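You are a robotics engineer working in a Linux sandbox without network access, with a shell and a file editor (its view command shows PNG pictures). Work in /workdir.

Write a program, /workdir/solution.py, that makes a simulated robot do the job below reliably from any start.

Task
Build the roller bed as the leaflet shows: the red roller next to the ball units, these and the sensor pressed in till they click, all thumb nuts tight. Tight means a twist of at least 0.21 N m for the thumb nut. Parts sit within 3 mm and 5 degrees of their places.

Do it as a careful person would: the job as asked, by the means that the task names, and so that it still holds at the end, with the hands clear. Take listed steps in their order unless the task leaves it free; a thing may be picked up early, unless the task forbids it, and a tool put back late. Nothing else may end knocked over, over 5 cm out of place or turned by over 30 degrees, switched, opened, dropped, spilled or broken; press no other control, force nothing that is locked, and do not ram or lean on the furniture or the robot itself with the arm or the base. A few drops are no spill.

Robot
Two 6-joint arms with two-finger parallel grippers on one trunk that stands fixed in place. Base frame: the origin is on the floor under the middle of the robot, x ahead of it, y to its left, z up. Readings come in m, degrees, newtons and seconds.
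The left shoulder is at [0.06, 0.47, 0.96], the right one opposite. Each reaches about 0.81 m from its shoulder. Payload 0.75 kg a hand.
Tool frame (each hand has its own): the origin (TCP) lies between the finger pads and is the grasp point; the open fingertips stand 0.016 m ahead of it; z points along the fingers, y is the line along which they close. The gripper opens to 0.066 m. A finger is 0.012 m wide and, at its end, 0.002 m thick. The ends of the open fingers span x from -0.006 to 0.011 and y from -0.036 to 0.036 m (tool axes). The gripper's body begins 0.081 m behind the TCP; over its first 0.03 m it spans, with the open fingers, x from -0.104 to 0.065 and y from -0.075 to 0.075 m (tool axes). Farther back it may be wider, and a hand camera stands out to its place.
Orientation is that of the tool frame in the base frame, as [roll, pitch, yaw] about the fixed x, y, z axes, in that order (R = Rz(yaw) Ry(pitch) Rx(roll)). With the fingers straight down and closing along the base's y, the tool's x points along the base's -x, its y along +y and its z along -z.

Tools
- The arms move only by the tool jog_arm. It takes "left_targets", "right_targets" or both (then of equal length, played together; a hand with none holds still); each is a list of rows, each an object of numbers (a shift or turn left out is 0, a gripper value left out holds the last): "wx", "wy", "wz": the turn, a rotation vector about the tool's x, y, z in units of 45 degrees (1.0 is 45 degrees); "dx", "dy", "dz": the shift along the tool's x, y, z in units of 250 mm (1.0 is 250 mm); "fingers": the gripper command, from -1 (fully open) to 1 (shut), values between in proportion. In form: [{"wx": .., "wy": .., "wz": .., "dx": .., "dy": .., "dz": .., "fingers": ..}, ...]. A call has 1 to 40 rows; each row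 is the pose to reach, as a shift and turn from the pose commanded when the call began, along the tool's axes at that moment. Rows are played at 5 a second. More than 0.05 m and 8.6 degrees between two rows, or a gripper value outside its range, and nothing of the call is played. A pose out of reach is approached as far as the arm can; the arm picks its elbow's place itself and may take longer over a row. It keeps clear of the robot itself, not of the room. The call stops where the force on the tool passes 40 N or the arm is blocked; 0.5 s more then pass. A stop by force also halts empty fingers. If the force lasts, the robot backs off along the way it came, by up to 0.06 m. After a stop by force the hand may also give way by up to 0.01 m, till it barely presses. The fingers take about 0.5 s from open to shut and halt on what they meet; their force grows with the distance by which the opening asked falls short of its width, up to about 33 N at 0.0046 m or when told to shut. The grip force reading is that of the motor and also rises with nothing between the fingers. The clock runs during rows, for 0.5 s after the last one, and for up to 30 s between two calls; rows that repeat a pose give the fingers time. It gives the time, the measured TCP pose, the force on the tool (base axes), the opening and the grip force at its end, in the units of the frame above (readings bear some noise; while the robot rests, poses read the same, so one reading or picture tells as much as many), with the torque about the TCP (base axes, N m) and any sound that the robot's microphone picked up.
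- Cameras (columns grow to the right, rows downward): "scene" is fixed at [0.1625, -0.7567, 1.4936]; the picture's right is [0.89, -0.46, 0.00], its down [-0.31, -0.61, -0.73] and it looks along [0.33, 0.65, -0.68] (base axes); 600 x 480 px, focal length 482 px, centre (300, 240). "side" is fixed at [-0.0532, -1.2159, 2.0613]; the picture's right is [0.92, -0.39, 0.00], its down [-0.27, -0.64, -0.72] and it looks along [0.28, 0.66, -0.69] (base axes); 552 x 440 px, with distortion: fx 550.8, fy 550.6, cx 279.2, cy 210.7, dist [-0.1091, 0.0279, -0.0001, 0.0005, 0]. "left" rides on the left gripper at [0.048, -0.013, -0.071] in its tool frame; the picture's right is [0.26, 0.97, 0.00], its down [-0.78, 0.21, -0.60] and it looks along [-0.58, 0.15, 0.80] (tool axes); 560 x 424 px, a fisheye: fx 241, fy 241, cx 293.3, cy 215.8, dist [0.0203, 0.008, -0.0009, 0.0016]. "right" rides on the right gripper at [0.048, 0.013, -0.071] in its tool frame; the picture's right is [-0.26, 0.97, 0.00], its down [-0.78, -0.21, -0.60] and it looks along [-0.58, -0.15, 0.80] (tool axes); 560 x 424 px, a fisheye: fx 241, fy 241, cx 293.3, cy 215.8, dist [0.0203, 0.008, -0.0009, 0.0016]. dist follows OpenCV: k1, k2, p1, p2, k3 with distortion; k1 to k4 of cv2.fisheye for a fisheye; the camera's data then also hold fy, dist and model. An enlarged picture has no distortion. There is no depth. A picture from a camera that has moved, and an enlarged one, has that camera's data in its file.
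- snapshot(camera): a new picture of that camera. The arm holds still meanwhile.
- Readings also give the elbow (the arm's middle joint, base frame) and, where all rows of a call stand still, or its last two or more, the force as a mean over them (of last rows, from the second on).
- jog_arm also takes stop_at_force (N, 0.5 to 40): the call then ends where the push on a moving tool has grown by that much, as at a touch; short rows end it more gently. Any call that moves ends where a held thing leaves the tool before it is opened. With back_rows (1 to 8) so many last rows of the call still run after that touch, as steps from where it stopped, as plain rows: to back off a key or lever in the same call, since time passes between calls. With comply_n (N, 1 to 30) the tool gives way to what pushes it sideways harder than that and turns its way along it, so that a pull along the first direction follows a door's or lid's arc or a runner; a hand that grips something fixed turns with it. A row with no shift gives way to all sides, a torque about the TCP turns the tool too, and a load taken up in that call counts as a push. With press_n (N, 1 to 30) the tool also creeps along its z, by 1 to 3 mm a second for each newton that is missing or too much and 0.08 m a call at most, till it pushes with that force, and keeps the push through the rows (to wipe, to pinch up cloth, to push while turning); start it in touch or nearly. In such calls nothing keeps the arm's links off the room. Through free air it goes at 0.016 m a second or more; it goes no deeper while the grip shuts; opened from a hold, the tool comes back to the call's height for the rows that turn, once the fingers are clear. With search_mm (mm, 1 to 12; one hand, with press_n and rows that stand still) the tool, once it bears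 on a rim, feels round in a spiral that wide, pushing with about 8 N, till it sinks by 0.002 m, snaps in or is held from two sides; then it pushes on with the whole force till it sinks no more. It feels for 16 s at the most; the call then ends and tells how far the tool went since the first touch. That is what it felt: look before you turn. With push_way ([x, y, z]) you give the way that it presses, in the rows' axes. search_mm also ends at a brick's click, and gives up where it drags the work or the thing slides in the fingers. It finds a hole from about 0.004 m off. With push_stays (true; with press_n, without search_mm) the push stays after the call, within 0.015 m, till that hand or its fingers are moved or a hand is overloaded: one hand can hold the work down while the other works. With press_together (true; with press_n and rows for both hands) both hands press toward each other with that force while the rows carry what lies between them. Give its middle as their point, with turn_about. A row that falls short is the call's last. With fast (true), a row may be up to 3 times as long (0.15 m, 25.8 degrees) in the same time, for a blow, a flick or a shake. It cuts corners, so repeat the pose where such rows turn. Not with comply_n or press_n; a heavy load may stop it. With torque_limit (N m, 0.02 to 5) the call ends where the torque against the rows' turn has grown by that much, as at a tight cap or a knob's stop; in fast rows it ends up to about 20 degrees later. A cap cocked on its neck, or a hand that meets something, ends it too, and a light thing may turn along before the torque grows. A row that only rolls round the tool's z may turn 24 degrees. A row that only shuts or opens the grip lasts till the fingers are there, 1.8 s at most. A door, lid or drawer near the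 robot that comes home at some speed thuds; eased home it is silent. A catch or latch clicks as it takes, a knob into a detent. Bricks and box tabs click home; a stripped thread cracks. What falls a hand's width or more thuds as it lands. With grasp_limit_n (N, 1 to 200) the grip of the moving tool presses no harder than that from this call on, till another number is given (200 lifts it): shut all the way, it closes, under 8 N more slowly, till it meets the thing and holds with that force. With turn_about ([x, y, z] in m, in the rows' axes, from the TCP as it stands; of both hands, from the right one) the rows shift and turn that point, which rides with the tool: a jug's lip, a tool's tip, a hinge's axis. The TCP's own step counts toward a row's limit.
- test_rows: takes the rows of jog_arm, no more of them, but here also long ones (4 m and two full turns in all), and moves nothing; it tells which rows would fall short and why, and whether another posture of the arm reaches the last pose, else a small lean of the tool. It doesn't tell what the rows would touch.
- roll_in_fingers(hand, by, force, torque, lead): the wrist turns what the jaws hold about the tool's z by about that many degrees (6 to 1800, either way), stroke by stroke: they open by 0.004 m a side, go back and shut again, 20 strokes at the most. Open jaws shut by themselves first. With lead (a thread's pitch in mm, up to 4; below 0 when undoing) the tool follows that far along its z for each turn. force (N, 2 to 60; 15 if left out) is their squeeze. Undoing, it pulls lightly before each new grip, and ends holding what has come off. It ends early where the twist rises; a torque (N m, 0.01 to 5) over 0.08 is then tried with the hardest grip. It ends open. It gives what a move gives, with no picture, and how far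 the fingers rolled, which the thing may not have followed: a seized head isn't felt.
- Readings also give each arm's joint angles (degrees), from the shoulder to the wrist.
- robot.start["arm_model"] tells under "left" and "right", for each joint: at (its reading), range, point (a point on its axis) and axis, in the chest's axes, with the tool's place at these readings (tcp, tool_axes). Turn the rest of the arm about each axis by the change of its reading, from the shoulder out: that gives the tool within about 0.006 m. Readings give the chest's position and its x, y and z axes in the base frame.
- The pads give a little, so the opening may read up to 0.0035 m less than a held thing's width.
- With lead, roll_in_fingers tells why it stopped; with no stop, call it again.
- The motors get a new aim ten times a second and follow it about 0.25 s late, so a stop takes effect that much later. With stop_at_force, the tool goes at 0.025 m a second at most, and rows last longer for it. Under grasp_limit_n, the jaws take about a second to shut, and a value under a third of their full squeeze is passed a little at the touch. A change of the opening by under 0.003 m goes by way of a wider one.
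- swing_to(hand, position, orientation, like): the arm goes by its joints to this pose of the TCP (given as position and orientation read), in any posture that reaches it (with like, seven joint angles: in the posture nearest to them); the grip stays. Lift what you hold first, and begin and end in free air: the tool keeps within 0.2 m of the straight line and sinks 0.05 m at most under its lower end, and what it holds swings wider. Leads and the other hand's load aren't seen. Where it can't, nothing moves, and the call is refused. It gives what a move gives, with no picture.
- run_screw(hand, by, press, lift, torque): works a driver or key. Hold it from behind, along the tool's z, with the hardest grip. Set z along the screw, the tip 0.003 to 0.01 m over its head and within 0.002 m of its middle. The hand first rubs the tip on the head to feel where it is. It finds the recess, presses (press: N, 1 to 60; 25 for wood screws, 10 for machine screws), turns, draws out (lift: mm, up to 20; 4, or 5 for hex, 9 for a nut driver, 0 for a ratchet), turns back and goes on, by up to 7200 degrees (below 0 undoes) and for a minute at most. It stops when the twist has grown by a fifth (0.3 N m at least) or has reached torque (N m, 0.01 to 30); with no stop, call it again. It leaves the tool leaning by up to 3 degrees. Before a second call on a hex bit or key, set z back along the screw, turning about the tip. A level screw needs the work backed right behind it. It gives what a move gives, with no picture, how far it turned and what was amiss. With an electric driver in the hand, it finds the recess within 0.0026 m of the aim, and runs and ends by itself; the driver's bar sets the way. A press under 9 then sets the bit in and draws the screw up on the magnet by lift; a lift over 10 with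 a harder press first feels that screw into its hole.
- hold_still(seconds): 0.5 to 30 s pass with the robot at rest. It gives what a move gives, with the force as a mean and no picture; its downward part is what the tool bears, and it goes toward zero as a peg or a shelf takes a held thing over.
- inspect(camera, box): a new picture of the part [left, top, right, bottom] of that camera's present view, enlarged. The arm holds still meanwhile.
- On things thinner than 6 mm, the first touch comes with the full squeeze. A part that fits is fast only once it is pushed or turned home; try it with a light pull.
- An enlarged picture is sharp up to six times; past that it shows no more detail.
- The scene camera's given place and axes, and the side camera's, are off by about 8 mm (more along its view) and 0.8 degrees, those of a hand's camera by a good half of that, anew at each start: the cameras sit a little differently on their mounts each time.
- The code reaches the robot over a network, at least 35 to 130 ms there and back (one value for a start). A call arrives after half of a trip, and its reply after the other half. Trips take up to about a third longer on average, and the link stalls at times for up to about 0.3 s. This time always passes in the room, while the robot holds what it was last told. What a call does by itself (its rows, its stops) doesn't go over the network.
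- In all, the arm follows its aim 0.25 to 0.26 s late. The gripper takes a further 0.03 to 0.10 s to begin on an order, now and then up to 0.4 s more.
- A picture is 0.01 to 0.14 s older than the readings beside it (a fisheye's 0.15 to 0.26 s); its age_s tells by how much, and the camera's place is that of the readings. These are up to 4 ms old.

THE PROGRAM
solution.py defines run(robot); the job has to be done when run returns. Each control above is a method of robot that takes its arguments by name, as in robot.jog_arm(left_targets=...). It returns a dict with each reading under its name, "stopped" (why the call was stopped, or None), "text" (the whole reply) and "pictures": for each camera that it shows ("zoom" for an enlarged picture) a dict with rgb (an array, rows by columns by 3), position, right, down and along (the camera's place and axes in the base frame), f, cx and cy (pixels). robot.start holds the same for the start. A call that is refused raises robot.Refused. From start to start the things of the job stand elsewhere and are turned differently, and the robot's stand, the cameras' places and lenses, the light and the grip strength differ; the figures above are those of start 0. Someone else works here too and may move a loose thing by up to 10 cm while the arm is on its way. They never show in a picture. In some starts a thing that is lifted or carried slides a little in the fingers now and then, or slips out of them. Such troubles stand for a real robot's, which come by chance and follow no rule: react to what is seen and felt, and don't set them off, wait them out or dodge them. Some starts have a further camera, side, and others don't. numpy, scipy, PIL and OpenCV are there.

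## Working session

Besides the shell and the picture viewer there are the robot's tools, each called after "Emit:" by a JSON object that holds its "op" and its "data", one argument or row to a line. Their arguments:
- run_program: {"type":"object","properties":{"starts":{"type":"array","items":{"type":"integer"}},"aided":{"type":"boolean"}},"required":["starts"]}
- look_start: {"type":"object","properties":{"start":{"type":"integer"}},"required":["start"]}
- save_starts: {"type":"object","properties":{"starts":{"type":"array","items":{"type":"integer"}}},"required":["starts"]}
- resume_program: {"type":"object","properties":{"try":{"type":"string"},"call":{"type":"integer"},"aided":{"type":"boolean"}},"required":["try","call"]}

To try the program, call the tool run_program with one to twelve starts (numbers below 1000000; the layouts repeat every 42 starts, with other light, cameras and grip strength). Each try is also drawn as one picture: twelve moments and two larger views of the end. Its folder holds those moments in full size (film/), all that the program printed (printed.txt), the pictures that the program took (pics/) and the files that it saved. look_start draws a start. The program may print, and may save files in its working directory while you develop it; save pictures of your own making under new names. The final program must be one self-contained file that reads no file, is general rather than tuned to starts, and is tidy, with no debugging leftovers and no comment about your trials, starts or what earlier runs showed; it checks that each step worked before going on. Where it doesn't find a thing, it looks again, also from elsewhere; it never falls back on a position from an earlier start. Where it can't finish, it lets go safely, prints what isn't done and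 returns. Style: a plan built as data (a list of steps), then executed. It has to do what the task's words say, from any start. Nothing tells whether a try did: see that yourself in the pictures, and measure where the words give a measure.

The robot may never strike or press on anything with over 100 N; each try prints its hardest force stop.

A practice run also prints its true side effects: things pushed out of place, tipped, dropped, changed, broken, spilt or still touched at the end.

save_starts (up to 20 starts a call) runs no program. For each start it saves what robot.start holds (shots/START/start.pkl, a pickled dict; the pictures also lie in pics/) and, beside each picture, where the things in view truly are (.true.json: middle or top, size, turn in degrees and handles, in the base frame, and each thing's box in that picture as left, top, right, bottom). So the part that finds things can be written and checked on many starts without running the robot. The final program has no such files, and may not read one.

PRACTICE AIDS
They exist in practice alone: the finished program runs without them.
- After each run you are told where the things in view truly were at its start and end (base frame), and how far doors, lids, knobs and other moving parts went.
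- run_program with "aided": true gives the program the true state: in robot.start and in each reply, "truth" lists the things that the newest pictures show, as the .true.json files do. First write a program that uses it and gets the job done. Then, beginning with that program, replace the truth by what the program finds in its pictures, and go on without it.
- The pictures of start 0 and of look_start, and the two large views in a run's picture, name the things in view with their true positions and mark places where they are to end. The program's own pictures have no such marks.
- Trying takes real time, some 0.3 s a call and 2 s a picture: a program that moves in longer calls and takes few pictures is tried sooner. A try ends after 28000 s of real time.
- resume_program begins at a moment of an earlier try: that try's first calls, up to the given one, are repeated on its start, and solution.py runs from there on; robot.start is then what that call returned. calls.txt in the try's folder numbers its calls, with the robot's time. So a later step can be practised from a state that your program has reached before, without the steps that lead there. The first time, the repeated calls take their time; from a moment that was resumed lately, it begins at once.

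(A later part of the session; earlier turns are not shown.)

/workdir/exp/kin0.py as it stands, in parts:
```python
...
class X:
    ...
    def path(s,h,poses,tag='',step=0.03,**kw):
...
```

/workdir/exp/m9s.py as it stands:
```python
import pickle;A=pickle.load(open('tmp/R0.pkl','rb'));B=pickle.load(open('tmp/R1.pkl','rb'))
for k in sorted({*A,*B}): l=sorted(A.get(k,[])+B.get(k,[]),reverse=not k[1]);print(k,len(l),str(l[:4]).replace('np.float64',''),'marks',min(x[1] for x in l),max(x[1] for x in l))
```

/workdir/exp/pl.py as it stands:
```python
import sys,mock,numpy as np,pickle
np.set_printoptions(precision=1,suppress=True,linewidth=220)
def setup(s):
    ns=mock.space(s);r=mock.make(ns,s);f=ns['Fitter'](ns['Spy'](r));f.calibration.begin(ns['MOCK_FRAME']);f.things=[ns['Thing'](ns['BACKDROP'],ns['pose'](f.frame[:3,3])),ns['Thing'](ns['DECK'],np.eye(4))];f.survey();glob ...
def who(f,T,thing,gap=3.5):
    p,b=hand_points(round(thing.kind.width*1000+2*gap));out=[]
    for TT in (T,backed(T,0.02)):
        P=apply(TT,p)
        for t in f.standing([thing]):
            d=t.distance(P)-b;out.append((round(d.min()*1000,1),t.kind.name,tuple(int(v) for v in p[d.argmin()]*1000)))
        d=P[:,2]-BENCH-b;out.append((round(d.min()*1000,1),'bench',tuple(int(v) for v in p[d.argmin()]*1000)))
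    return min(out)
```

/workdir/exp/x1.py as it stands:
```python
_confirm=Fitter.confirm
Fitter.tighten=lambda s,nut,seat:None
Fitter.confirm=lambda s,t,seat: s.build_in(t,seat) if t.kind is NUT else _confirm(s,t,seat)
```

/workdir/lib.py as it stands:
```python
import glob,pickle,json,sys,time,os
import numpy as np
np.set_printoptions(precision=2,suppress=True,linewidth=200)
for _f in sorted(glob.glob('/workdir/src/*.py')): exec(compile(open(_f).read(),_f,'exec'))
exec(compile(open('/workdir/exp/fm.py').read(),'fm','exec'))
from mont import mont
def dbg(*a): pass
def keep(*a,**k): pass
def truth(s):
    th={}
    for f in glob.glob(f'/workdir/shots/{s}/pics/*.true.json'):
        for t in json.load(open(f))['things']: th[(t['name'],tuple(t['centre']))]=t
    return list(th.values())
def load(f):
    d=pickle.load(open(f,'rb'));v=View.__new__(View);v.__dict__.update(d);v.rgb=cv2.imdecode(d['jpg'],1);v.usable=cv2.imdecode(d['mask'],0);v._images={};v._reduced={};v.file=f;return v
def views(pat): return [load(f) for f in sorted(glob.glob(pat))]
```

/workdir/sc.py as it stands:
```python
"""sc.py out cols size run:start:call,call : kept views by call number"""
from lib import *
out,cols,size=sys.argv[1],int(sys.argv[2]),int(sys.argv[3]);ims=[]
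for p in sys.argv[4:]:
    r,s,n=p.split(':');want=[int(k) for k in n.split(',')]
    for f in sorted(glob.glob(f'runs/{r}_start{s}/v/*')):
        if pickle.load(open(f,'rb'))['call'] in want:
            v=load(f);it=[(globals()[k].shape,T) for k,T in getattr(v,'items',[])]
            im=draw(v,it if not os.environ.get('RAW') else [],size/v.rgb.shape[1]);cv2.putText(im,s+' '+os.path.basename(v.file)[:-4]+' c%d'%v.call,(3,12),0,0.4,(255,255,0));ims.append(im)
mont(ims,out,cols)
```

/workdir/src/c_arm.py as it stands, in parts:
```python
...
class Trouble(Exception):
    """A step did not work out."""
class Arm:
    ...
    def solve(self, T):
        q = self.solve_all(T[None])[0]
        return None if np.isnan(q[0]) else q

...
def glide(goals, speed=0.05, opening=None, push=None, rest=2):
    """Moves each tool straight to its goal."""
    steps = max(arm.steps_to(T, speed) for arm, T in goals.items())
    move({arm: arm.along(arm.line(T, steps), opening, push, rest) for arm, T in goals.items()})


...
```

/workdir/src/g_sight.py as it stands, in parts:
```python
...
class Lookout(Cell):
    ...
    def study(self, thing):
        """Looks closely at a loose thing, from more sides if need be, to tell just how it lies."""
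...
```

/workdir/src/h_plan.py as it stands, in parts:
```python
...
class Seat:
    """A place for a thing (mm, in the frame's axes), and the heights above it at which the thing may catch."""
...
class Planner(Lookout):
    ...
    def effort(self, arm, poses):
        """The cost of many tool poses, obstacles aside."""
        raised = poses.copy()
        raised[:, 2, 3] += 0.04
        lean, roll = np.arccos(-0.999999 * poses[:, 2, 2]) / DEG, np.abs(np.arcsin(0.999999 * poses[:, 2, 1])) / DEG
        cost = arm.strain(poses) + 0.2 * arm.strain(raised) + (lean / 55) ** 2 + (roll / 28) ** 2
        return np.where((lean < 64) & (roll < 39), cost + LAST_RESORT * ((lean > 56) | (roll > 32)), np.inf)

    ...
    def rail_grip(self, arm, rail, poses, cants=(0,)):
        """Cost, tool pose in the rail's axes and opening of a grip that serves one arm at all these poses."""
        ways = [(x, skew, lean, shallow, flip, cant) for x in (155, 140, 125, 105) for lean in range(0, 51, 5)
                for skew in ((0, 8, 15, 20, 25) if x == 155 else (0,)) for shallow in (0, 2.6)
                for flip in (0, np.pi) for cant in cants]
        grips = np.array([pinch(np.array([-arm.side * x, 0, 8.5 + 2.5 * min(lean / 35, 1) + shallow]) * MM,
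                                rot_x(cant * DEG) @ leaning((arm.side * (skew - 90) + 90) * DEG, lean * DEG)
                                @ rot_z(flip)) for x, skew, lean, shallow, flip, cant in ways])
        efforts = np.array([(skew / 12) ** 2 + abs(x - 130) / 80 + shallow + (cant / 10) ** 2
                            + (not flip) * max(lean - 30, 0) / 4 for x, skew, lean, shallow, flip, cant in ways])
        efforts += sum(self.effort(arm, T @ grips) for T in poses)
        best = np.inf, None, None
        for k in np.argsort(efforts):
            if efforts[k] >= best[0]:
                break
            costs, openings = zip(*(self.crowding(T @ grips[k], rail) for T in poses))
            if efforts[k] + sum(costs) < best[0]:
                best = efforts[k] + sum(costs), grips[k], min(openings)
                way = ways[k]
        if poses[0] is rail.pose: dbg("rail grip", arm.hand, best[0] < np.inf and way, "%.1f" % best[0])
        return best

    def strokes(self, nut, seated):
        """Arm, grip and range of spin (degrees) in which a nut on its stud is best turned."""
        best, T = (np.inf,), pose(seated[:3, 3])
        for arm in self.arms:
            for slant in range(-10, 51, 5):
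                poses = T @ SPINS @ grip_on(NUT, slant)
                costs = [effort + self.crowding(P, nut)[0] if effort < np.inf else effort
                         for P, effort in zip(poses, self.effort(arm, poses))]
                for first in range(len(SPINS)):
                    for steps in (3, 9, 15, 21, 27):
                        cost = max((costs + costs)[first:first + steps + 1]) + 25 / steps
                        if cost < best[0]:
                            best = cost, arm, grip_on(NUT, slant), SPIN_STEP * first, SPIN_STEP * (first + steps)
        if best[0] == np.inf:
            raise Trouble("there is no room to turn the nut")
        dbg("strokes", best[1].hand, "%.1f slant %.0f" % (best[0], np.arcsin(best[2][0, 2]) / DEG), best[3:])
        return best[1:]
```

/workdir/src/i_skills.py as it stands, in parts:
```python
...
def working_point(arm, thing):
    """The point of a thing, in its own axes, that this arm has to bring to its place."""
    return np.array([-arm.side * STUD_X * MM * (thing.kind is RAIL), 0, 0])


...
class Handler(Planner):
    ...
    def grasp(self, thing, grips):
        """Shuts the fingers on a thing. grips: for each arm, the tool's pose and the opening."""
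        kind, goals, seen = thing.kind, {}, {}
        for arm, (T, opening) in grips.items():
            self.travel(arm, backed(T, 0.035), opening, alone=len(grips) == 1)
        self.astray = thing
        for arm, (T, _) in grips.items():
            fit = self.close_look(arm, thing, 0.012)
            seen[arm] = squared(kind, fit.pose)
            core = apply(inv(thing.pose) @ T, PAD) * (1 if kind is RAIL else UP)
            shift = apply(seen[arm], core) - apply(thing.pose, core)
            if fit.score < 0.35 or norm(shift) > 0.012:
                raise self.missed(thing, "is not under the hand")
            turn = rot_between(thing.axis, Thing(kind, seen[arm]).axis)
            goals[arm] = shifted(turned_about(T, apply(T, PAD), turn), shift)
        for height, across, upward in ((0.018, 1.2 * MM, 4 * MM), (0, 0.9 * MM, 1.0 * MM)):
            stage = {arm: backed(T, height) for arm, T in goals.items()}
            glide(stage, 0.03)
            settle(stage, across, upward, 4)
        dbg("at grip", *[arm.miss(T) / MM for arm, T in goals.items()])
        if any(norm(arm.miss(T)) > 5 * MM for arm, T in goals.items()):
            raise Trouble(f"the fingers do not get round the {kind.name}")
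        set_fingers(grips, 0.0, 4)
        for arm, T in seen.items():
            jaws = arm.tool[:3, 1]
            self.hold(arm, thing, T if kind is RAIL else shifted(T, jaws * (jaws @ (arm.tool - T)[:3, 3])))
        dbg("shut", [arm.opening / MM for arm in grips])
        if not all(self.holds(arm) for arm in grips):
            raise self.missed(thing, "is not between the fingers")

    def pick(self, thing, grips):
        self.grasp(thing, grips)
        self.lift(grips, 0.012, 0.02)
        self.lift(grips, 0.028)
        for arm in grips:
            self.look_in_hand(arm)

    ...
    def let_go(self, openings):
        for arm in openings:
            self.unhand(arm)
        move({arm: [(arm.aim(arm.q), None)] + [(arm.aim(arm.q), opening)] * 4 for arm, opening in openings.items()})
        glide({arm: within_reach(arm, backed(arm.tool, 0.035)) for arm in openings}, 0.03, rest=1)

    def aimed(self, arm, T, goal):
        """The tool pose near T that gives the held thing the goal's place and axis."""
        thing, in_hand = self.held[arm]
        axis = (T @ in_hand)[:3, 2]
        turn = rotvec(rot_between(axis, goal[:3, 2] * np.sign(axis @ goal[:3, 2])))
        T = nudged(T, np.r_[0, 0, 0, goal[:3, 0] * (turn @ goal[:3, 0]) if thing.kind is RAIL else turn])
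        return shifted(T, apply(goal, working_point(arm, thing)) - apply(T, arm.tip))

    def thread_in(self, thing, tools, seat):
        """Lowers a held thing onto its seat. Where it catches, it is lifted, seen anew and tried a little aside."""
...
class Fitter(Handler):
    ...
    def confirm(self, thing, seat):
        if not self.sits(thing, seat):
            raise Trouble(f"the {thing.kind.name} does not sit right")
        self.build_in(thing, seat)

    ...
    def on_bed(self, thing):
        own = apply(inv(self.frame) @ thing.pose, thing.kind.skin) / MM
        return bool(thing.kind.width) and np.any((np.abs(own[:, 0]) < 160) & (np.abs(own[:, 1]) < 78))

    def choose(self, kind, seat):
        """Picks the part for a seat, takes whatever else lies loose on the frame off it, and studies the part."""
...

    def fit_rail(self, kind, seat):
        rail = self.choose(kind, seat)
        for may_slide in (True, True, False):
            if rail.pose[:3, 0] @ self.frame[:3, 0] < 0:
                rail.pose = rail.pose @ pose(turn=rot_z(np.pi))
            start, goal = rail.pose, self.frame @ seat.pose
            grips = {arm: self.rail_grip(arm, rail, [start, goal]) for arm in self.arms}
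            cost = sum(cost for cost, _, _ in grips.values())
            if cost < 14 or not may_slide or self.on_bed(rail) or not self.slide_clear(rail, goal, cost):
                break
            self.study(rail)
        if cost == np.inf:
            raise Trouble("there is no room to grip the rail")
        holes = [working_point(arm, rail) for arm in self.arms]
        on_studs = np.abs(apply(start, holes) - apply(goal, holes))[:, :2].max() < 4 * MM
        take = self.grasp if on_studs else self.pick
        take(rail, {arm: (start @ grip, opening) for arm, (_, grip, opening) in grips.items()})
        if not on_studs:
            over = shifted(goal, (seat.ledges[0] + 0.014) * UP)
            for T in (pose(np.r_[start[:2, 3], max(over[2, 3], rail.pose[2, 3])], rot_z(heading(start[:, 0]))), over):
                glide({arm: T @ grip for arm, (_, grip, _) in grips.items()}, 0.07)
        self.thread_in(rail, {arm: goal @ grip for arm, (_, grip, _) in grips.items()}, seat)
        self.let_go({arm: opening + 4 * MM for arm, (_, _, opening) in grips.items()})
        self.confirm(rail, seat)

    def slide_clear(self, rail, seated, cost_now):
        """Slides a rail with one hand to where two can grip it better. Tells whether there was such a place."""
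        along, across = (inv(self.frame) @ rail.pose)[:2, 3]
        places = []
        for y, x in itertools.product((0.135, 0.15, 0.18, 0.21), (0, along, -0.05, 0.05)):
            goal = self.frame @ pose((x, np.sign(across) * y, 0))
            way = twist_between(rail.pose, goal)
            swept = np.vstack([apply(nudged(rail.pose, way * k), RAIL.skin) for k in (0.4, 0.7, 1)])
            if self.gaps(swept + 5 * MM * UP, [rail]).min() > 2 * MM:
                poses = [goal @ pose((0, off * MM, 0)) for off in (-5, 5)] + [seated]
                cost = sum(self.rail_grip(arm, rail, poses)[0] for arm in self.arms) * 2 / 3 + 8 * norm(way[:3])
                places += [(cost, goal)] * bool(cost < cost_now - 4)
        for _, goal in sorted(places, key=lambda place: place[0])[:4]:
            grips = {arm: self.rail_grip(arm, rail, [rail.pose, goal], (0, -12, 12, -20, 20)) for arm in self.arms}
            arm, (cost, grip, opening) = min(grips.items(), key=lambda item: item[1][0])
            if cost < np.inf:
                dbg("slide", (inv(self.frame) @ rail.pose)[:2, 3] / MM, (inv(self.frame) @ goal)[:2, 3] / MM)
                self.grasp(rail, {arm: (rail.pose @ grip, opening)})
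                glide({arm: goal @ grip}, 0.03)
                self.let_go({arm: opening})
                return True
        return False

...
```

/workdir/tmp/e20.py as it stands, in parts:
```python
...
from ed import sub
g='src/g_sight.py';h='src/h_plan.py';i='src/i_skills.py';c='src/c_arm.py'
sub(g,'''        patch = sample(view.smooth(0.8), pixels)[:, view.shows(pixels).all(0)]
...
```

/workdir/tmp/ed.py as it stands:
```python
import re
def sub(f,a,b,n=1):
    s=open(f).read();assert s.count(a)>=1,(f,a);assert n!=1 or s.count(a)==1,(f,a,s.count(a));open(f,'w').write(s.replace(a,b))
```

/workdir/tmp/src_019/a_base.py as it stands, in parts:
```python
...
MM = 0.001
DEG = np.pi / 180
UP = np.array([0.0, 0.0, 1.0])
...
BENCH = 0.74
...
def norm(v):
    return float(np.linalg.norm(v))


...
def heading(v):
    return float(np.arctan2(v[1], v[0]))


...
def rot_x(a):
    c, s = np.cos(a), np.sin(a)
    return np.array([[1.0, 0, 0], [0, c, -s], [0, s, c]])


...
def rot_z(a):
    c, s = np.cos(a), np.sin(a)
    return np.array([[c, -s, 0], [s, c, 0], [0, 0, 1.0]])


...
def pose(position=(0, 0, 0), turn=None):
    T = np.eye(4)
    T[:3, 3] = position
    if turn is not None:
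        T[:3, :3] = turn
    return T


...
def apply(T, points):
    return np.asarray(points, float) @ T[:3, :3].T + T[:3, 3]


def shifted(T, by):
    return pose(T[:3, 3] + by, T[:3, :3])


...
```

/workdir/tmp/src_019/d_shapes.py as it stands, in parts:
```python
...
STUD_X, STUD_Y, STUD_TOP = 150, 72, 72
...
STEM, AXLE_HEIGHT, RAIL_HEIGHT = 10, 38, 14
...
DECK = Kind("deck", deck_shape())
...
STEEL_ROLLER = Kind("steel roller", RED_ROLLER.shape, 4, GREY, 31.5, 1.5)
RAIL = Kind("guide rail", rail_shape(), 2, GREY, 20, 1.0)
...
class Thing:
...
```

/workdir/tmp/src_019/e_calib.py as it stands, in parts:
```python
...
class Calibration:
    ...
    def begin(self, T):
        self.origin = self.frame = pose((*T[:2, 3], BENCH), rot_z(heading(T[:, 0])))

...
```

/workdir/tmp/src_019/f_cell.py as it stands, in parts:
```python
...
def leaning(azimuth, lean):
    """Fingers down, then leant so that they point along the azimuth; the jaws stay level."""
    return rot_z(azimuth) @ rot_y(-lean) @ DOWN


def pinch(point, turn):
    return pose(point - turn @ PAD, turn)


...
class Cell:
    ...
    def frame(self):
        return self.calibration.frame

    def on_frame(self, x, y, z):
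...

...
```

```bash
cd /workdir; sed -i 's/for lean in range(0, 51, 5)$/for lean in range(0, 61, 5)/' src/h_plan.py; ./build.sh exp/x0.py exp/x1.py; cat > exp/ext2.py <<'EOF'
exec(open('exp/pl.py').read())
f=setup(10);f.things=[t for t in f.things if t.kind is DECK]
arm=f.left
for x,y in [(0.576,-0.13),(0.574,-0.086)]:
    f.calibration.begin(pose((x,y,BENCH),rot_z(-np.pi/2)));print(x,y)
    rail=Thing(RAIL,f.frame@pose((0,0.072,0.045)));start=f.frame@pose((0,-0.16,0))
    for flip in (0,np.pi):
      for skew,cant in ((15,0),(20,0),(25,0),(15,6),(20,6),(25,6),(20,-6),(30,0)):
        for lean in (50,55,60):
            g=pinch(np.array([-155,0,11])*MM,rot_x(cant*DEG)@leaning(skew*DEG,lean*DEG)@rot_z(flip));T=rail.pose@g;q=arm.solve(T);q2=arm.solve(start@g)
            if q is not None: print(round(flip),skew,cant,lean,(q/DEG).round(),f.effort(arm,T[None]).round(1),q2 is not None and (q2/DEG).round()[3:],f.effort(arm,(start@g)[None]).round(1),who(f,T,rail),who(f,start@g,rail))
EOF
./py exp/ext2.py | sed 's/np.float64//g; s/  */ /g'
```

```text
0.576 -0.13
0 25 6 55 [-30. 68. 43. -61. 30. 82.] [inf] [-155. 31. 173.] [inf] ((3.8), 'frame', (8, -13, 16)) ((-4.0), 'bench', (65, -27, -66))
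0 25 6 60 [-29. 67. 47. -77. 30. 98.] [inf] False [inf] ((3.8), 'frame', (8, -13, 16)) ((-12.6), 'bench', (65, -27, -66))
0 30 0 55 [-31. 67. 42. -53. 30. 67.] [inf] [-157. 26. 166.] [35.4] ((5.0), 'frame', (8, -13, 16)) ((2.9), 'bench', (65, -27, -66))
0 30 0 60 [-30. 67. 47. -70. 27. 83.] [63.6] [-160. 34. 170.] [71.6] ((5.0), 'frame', (8, -13, 16)) ((-5.8), 'bench', (65, -27, -66))
3 25 6 50 [ -30. 68. 41. -49. 32. -110.] [inf] [-153. 24. -10.] [9.7] ((3.8), 'frame', (-1, 13, 16)) ((-19.9), 'bench', (-115, 22, -100))
3 25 6 55 [-30. 67. 45. -64. 30. -95.] [inf] [-156. 32. -6.] [63.5] ((3.8), 'frame', (-1, 13, 16)) ((-33.8), 'bench', (-115, 22, -100))
3 25 6 60 [-29. 68. 48. -79. 30. -80.] [inf] [-157. 40. -4.] [69.5] ((-2.4), 'bench', (-115, 22, -100)) ((-47.4), 'bench', (-115, 22, -100))
3 30 0 55 [ -30. 67. 44. -55. 29. -110.] [33.4] [-157. 27. -13.] [33.7] ((5.0), 'frame', (-1, 13, 16)) ((-24.8), 'bench', (-115, -22, -100))
3 30 0 60 [-30. 66. 48. -72. 27. -93.] [63.6] [-161. 35. -10.] [69.6] ((5.0), 'frame', (-1, 13, 16)) ((-38.6), 'bench', (-115, -22, -100))
0.574 -0.086
0 20 0 50 [-25. 67. 39. -49. 45. 72.] [33.] [-123. 27. 147.] [3.] ((5.3), 'frame', (8, 13, 16)) ((5.0), 'bench', (8, -13, 16))
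0 20 0 55 [-24. 66. 44. -60. 42. 83.] [32.7] [-131. 34. 155.] [3.4] ((5.3), 'frame', (8, -13, 16)) ((2.9), 'bench', (65, -27, -66))
0 20 0 60 [-24. 66. 48. -71. 41. 93.] [32.9] [-136. 41. 161.] [33.8] ((5.3), 'frame', (8, -13, 16)) ((-5.8), 'bench', (65, -27, -66))
0 25 0 50 [-26. 64. 46. -50. 39. 70.] [2.] [-135. 25. 153.] [3.7] ((5.1), 'frame', (8, 13, 16)) ((5.0), 'bench', (8, -13, 16))
0 25 0 55 [-26. 63. 51. -63. 36. 83.] [2.2] [-142. 33. 161.] [4.1] ((5.1), 'frame', (8, -13, 16)) ((2.9), 'bench', (65, -27, -66))
0 25 0 60 [-25. 63. 54. -76. 35. 96.] [32.5] [-146. 40. 166.] [64.5] ((5.1), 'frame', (8, -13, 16)) ((-5.8), 'bench', (65, -27, -66))
0 15 6 50 [-25. 67. 41. -53. 44. 83.] [33.] [-126. 30. 157.] [3.4] ((4.0), 'frame', (8, -13, 16)) ((3.5), 'bench', (8, -15, 16))
0 15 6 55 [-24. 67. 45. -64. 43. 93.] [63.] [-131. 37. 164.] [33.8] ((3.9), 'frame', (8, -13, 16)) ((-2.5), 'bench', (65, -27, -66))
0 15 6 60 [-23. 67. 47. -73. 44. 102.] [63.3] [-134. 44. 168.] [64.2] ((3.9), 'frame', (8, -13, 16)) ((-11.1), 'bench', (65, -27, -66))
0 20 6 50 [-26. 64. 48. -56. 38. 83.] [2.1] [-138. 29. 164.] [4.2] ((3.9), 'frame', (8, -13, 16)) ((3.5), 'bench', (8, -15, 16))
0 20 6 55 [-25. 64. 51. -68. 37. 95.] [32.4] [-142. 36. 169.] [64.5] ((3.8), 'frame', (8, -13, 16)) ((-3.3), 'bench', (65, -27, -66))
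0 20 6 60 [-24. 64. 53. -79. 38. 106.] [32.8] [-144. 44. 172.] [inf] ((3.8), 'frame', (8, -13, 16)) ((-11.9), 'bench', (65, -27, -66))
0 25 6 50 [-27. 61. 53. -58. 32. 82.] [2.] [-150. 28. 170.] [35.2] ((3.8), 'frame', (8, -13, 16)) ((3.5), 'bench', (8, -15, 16))
0 25 6 55 [-26. 61. 56. -73. 31. 97.] [32.4] False [inf] ((3.8), 'frame', (8, -13, 16)) ((-4.0), 'bench', (65, -27, -66))
0 25 6 60 [-25. 62. 59. -86. 32. 111.] [32.7] False [inf] ((3.8), 'frame', (8, -13, 16)) ((-12.6), 'bench', (65, -27, -66))
0 30 0 50 [-27. 62. 51. -50. 33. 67.] [1.8] [-148. 24. 161.] [10.7] ((5.0), 'frame', (8, 13, 16)) ((5.0), 'bench', (8, -13, 16))
0 30 0 55 [-27. 61. 55. -65. 30. 82.] [2.2] [-153. 32. 167.] [35.] ((5.0), 'frame', (8, -13, 16)) ((2.9), 'bench', (65, -27, -66))
0 30 0 60 [-26. 61. 59. -81. 29. 98.] [32.5] [-156. 40. 170.] [71.3] ((5.0), 'frame', (8, -13, 16)) ((-5.8), 'bench', (65, -27, -66))
3 20 0 50 [ -25. 67. 42. -51. 44. -106.] [32.8] [-125. 28. -31.] [2.3] ((5.3), 'frame', (-1, -13, 16)) ((-10.7), 'bench', (-115, -22, -100))
3 20 0 55 [-24. 66. 46. -62. 42. -95.] [2.7] [-132. 35. -23.] [2.3] ((5.3), 'frame', (-1, 13, 16)) ((-24.8), 'bench', (-115, -22, -100))
3 20 0 60 [-23. 66. 49. -73. 41. -85.] [62.9] [-137. 42. -18.] [32.4] ((5.3), 'frame', (-1, 13, 16)) ((-38.6), 'bench', (-115, -22, -100))
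3 25 0 50 [ -26. 64. 48. -52. 38. -107.] [2.1] [-137. 26. -25.] [2.8] ((5.1), 'frame', (-1, -13, 16)) ((-10.7), 'bench', (-115, -22, -100))
3 25 0 55 [-25. 63. 52. -65. 35. -95.] [2.2] [-143. 34. -18.] [2.7] ((5.1), 'frame', (-1, 13, 16)) ((-24.8), 'bench', (-115, -22, -100))
3 25 0 60 [-25. 63. 55. -77. 35. -82.] [32.5] [-147. 41. -13.] [32.8] ((5.1), 'frame', (-1, 13, 16)) ((-38.6), 'bench', (-115, -22, -100))
3 15 6 50 [-25. 67. 43. -55. 44. -95.] [32.9] [-127. 31. -21.] [2.3] ((4.0), 'frame', (-1, 13, 16)) ((-17.2), 'bench', (-115, 22, -100))
3 15 6 55 [-24. 67. 46. -65. 43. -85.] [63.] [-132. 38. -15.] [32.3] ((3.9), 'frame', (-1, 13, 16)) ((-31.2), 'bench', (-115, 22, -100))
3 15 6 60 [-23. 68. 47. -74. 44. -76.] [inf] [-134. 45. -11.] [32.4] ((0.2), 'bench', (-115, 22, -100)) ((-44.8), 'bench', (-115, 22, -100))
3 20 6 50 [-25. 64. 49. -57. 37. -95.] [2.2] [-138. 30. -15.] [2.7] ((3.9), 'frame', (-1, 13, 16)) ((-18.6), 'bench', (-115, 22, -100))
3 20 6 55 [-25. 64. 52. -69. 37. -83.] [32.4] [-142. 37. -10.] [32.6] ((3.8), 'frame', (-1, 13, 16)) ((-32.5), 'bench', (-115, 22, -100))
3 20 6 60 [-24. 65. 54. -81. 38. -72.] [32.7] [-144. 45. -7.] [32.8] ((-1.1), 'bench', (-115, 22, -100)) ((-46.1), 'bench', (-115, 22, -100))
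3 25 6 50 [-27. 61. 54. -60. 31. -95.] [2.1] [-150. 29. -9.] [3.2] ((3.8), 'frame', (-1, 13, 16)) ((-19.9), 'bench', (-115, 22, -100))
3 25 6 55 [-26. 62. 57. -74. 31. -81.] [32.4] [-152. 37. -5.] [33.1] ((3.8), 'frame', (-1, 13, 16)) ((-33.8), 'bench', (-115, 22, -100))
3 25 6 60 [-25. 62. 59. -88. 32. -67.] [32.6] [-154. 45. -3.] [33.2] ((-2.4), 'bench', (-115, 22, -100)) ((-47.4), 'bench', (-115, 22, -100))
3 20 -6 60 [-23. 68. 43. -66. 46. -97.] [inf] [-128. 40. -29.] [32.2] ((3.9), 'frame', (-1, -13, 16)) ((-34.9), 'bench', (-115, -22, -100))
3 30 0 50 [ -27. 61. 53. -52. 32. -110.] [2.] [-149. 25. -18.] [3.3] ((5.0), 'frame', (-1, -13, 16)) ((-10.7), 'bench', (-115, -22, -100))
3 30 0 55 [-27. 61. 57. -67. 29. -95.] [2.2] [-154. 33. -12.] [3.2] ((5.0), 'frame', (-1, 13, 16)) ((-24.8), 'bench', (-115, -22, -100))
3 30 0 60 [-26. 61. 60. -83. 29. -79.] [32.5] [-157. 41. -9.] [63.3] ((5.0), 'frame', (-1, 13, 16)) ((-38.6), 'bench', (-115, -22, -100))
```

```bash
cd /workdir; sed -i 's/for lean in range(0, 61, 5)$/for lean in range(0, 56, 5)/' src/h_plan.py; python3 - <<'EOF'
import sys;sys.path.insert(0,'tmp')
from ed import sub
i='src/i_skills.py';s=open(i).read()
a=s.index('    def fit_rail(');b=s.index('    def slide_clear(')
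s=s[:a]+'''    def fit_rail(self, kind, seat):
        rail = self.choose(kind, seat)
        for ease in (self.slide_clear, self.lay_on_rollers, self.slide_clear):
            cost, _ = self.rail_grips(rail, [self.lengthwise(rail), self.frame @ seat.pose])
            if cost > 14 and not self.on_bed(rail) and ease(rail, self.frame @ seat.pose, cost):
                self.study(rail)
        self.carry_rail(rail, seat)
        self.confirm(rail, seat)

    def lengthwise(self, rail):
        """The rail's pose, told so that its x runs along the frame's."""
        if rail.axis @ self.frame[:3, 0] < 0:
            rail.pose = rail.pose @ pose(turn=rot_z(np.pi))
        return rail.pose

    def carry_rail(self, rail, seat):
        """Takes a rail to a seat with both hands. One that is on its studs already is not lifted off them."""
        def tools(T):
            return {arm: T @ grip for arm, (grip, _) in grips.items()}

        start, goal = self.lengthwise(rail), self.frame @ seat.pose
        cost, grips = self.rail_grips(rail, [start, goal])
        if cost == np.inf:
            raise Trouble("there is no room to grip the rail")
        holes = [working_point(arm, rail) for arm in self.arms]
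        hands = {arm: (start @ grip, opening) for arm, (grip, opening) in grips.items()}
        if np.abs(apply(start, holes) - apply(goal, holes))[:, :2].max() < 4 * MM:
            self.grasp(rail, hands)
        else:
            self.pick(rail, hands)
            height = max(self.on_frame(0, 0, STUD_TOP + 14)[2], rail.pose[2, 3])
            for T in (start, goal):
                glide(tools(pose(np.r_[T[:2, 3], height], rot_z(heading(T[:, 0])))), 0.07)
        if seat.ledges:
            self.thread_in(rail, tools(goal), seat)
        else:
            glide({arm: shifted(self.aimed(arm, T, goal), -2 * MM * UP) for arm, T in tools(goal).items()}, 0.02)
        self.let_go({arm: opening + 4 * MM for arm, (_, opening) in grips.items()})

    def lay_on_rollers(self, rail, seated, cost_now):
        """Lays a rail across the rollers if the hands can take it on better from there. Tells whether it did."""
        stopover = Seat((0, 10, AXLE_HEIGHT + 16))
        if any(self.rail_grips(rail, [self.frame @ stopover.pose, T])[0] >= cost_now - 4 for T in (rail.pose, seated)):
            return False
        self.carry_rail(rail, stopover)
        return True

'''+s[b:]
open(i,'w').write(s)
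sub(i,'cost = sum(self.rail_grip(arm, rail, poses)[0] for arm in self.arms) * 2 / 3','cost = self.rail_grips(rail, poses)[0] * 2 / 3')
sub('src/h_plan.py','''    def strokes(''','''    def rail_grips(self, rail, poses):
        """The cost of carrying a rail through these poses with both hands, and each hand's grip and opening."""
        costs, grips, openings = zip(*(self.rail_grip(arm, rail, poses) for arm in self.arms))
        return sum(costs), dict(zip(self.arms, zip(grips, openings)))

    def strokes(''')
EOF
./build.sh exp/x0.py exp/x1.py; (./py mock.py 10 1 6 4 & ./py mock.py 14 3 2 12; wait) 2>&1 | tail -20; for s in 10 14 1 6 3 2 4 12; do echo "== $s"; grep -h "rail grip\|slide\|TROUB" tmp/mock_start$s/log.txt | sed 's/3.141592653589793/pi/; s/^\[\([0-9]*\) [0-9]* [0-9]*\]/\1/' | awk '!s[$0]++' | tr '\n' ';' | sed 's/rail grip //g'; echo; done
```

```text
The roller bed is built.
10 ok time 857 calls 344 pics 161
The roller bed is built.
1 ok time 776 calls 305 pics 141
The roller bed is built.
6 ok time 761 calls 305 pics 143
The roller bed is built.
4 ok time 751 calls 293 pics 139
The roller bed is built.
14 ok time 854 calls 339 pics 156
The roller bed is built.
3 ok time 730 calls 299 pics 140
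The roller bed is built.
2 ok time 735 calls 291 pics 137
The roller bed is built.
12 ok time 766 calls 308 pics 145
== 10
315 left (155, 25, 50, 0, 0, 0) 17.3;315 right (155, 8, 35, 0, pi, 0) 3.9;315 left (155, 8, 40, 0, pi, 0) 4.4;315 right (125, 0, 5, 0, 0, 0) 1.5;335 left (155, 25, 50, 0, pi, 0) 9.4;335 right (155, 8, 30, 0, pi, 0) 3.0;369 left (155, 0, 10, 0, 0, 0) 1.9;369 right (125, 0, 0, 0, 0, 0) 1.5;
== 14
280 left (155, 8, 45, 0, pi, 0) 5.5;280 right False inf;280 left (125, 0, 5, 0, 0, 0) 1.7;280 right (125, 0, 5, 0, 0, 0) 1.7;280 slide [  59.99 -192.18] [  50. -150.];291 left (155, 8, 40, 0, pi, 0) 5.5;291 right (155, 20, 40, 0, pi, 0) 7.7;325 left (155, 20, 45, 2.6, pi, 0) 11.7;325 right (155, 0, 20, 0, 0, 0) 3.0;325 left (155, 15, 40, 0, pi, 12) 10.1;325 right (155, 0, 20, 0, 0, 0) 3.2;325 slide [  -5.98 -111.87] [  -5.98 -135.  ];338 left (155, 0, 0, 0, 0, 0) 1.8;338 right (125, 0, 5, 0, 0, 0) 1.4;
== 1
279 left (155, 15, 45, 0, pi, 0) 6.8;279 right (155, 8, 45, 0, pi, 0) 5.4;314 left (155, 0, 0, 0, 0, 0) 1.8;314 right (155, 25, 30, 0, 0, 0) 10.0;
== 6
260 left (155, 15, 30, 0, 0, 0) 6.0;260 right (155, 15, 45, 0, pi, 0) 6.1;294 left (155, 0, 0, 0, 0, 0) 1.9;294 right (125, 0, 5, 0, 0, 0) 1.5;
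== 3
238 left (105, 0, 0, 0, 0, 0) 2.4;238 right (155, 0, 20, 0, 0, 0) 33.4;238 left (125, 0, 0, 0, 0, 0) 2.5;238 right (105, 0, 5, 0, 0, 0) 2.1;238 slide [ -14.83 -215.18] [ -50. -210.];251 left (105, 0, 0, 0, 0, 0) 2.3;251 right (140, 0, 20, 0, 0, 0) 3.5;286 left (155, 0, 25, 0, pi, 0) 3.5;286 right (125, 0, 5, 0, 0, 0) 1.3;
== 2
260 left (155, 0, 40, 0, pi, 0) 4.5;260 right (125, 0, 0, 0, 0, 0) 2.0;294 left (155, 15, 15, 0, 0, 0) 5.1;294 right (125, 0, 0, 0, 0, 0) 2.0;
== 4
283 left (155, 0, 25, 0, pi, 0) 3.1;283 right (155, 0, 40, 0, pi, 0) 4.2;317 left (155, 0, 25, 2.6, pi, 0) 6.1;317 right (155, 8, 20, 0, 0, 0) 4.7;
== 12
260 left (155, 0, 0, 0, 0, 0) 1.9;260 right (155, 0, 10, 0, 0, 0) 2.3;294 left (155, 0, 0, 0, 0, 0) 1.8;294 right (155, 25, 45, 2.6, pi, 0) 44.0;294 left (125, 0, 0, 0, 0, 0) 1.7;294 right (105, 0, 0, 0, 0, 12) 5.3;294 slide [ -17.45 -118.75] [ -17.45 -135.  ];305 left (155, 0, 0, 0, 0, 0) 1.8;305 right (125, 0, 0, 0, 0, 0) 1.4;
```

```bash
cd /workdir; python3 - <<'EOF'
import sys;sys.path.insert(0,'tmp')
from ed import sub
sub('src/i_skills.py','''            if cost > 14 and not self.on_bed(rail) and ease(rail, self.frame @ seat.pose, cost):
''','''            if cost < 14 or self.on_bed(rail):
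                break
            if ease(rail, self.frame @ seat.pose, cost):
''')
EOF
./lg 019 219 | grep -n -B6 -A6 "not under the hand" | cut -c1-170
```

```text
197-[332 706 153] STEP lay in steel roller 4
198-[334 711 154] study steel roller 0.41 1.00 1.00 [0.74 -1.85 -0.66] [-0.99 0.13 0.03]
199-[336 715 155] study steel roller 0.67 1.00 1.00 [0.78 0.74 -1.56] [-0.99 0.15 0]
200-[338 721 155] study steel roller 0.69 1.00 1.00 [0.92 0.42 -1.94] [-0.99 0.15 -0]
201-[339 721 158] leg steel roller left -90 cost 0.5+0.6 then 0.0 [-124 0 38] [0 -1 0]
202-[341 729 158] close left steel roller 0.31 n 184 [0.21 -2.8 0.74 0.16 1.05 -0.11]
203:[341 729 158] TROUBLE the steel roller is not under the hand
204-[353 752 187] stock steel roller 0.50 [446.88 406.06 759.07] -0.05
205-[356 784 187] sight right doubt 1.5 score 0.71 n 828 [2]
206-[357 784 188] seated? red roller 0.72 [-0.33 0.85 -0.19] 0.1
207-[359 786 188] sight right doubt 1.5 score 0.70 n 870 [1]
208-[360 786 188] seated? steel roller 0.77 [0.18 0.56 -0.16] 0.1
209-[362 789 188] sight right doubt 1.5 score 0.73 n 845 [2]
--
211-[365 791 188] sight right doubt 1.5 score 0.75 n 740 [4]
212-[366 791 188] seated? steel roller 0.60 [0.3 0.31 -1.3] 0.4
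213-[366 791 188] STEP lay in steel roller 4
214-[369 800 189] study steel roller 0.67 1.00 1.00 [1.47 2.34 -4.14] [-0.99 0.15 -0.01]
215-[370 800 192] leg steel roller left -90 cost 0.4+0.6 then 0.0 [-124 0 38] [0 -1 0]
216-[372 807 192] close left steel roller 0.32 n 181 [-0.25 -2.91 0.05 0.07 0.42 -0.51]
217:[372 807 192] TROUBLE the steel roller is not under the hand
218-[413 909 324] stock steel roller 0.55 [448.64 413.19 757.73] -0.03
219-[415 944 325] sight right doubt 1.4 score 0.71 n 831 [1]
220-[416 944 325] seated? red roller 0.73 [-0.21 1.17 -0.05] 0.1
221-[418 946 325] sight right doubt 1.4 score 0.70 n 857 [1]
222-[419 946 325] seated? steel roller 0.75 [0.11 0.69 -0.11] 0.1
223-[421 949 326] sight right doubt 1.4 score 0.72 n 846 [1]
```

```bash
cd /workdir; ./rng 019 219 425 445 "sight"; ./py sc.py tmp/m.png 3 420 019:219:334,341,372; RAW=1 ./py sc.py tmp/m2.png 3 420 019:219:334,341,372; python3 -c "
import cv2,numpy as np
cv2.imwrite('tmp/m.png',np.vstack([cv2.imread('tmp/m.png'),cv2.imread('tmp/m2.png')]))"
```

```text
[425 951 326] seated? steel roller 0.59 [-0.03 0.06 -1.98] 2.5
[425 951 326] STEP lay in steel roller 4
[428 961 327] study steel roller 0.68 1.00 1.00 [-0.35 -3.62 -4.13] [-0.99 0.16 -0.04]
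[429 961 330] leg steel roller left -90 cost 0.4+0.6 then 0.0 [-124 0 38] [0 -1 0]
[431 968 330] close left steel roller 0.42 n 183 [1.6 -0.64 -3.3 0.01 -0.04 -1.55]
[435 975 330] at grip [-0.42 0.45 -0.42]
[436 976 330] shut [31.2]
[439 980 330] in hand left steel roller 0.75 n 135 [-0.22 0.12 -0.18 0.34 2.1 1.89]
[443 987 330] in hand left steel roller 0.66 n 130 [-0.25 -0.35 -1.83 0.02 -2.38 0.45]
[443 987 330] wider 0.69 [-0.09 0.07 0.38 -0 0.22 -0.03] 
[445 990 330] hover [-0.25 0.33 -1.25] ['[-122 4 66] y90 t8']
```

View /workdir/tmp/m.png

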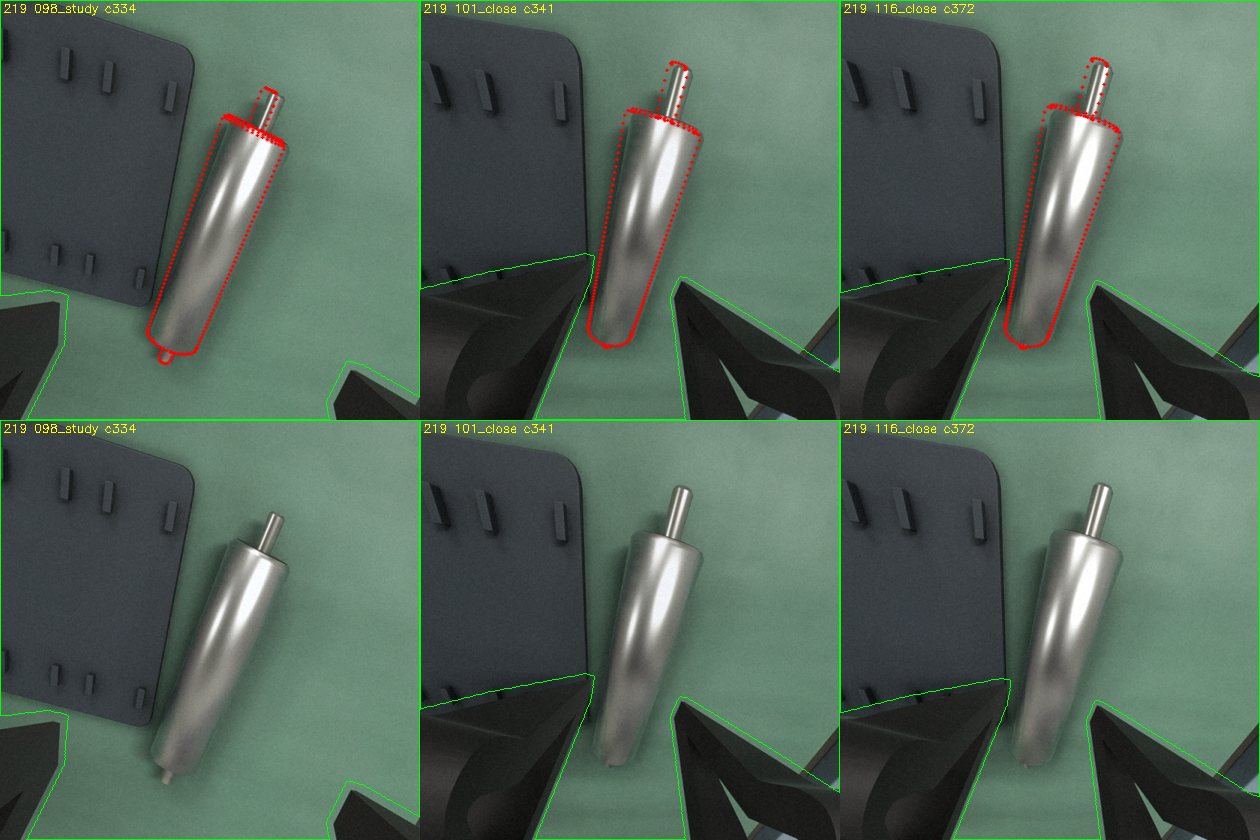

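```bash
cd /workdir; python3 - <<'EOF'
import sys;sys.path.insert(0,'tmp')
from ed import sub
sub('src/i_skills.py','''            if fit.score < 0.35 or norm(shift) > 0.012:''','''            if fit.score < (0.22 if kind is STEEL_ROLLER else 0.35) or norm(shift) > 0.012:''')
EOF
./build.sh exp/x0.py; (./py mock.py 10 & ./py mock.py 7; wait)
```

```text
The roller bed is built.
10 ok time 1031 calls 425 pics 189
The roller bed is built.
7 ok time 947 calls 387 pics 172
```

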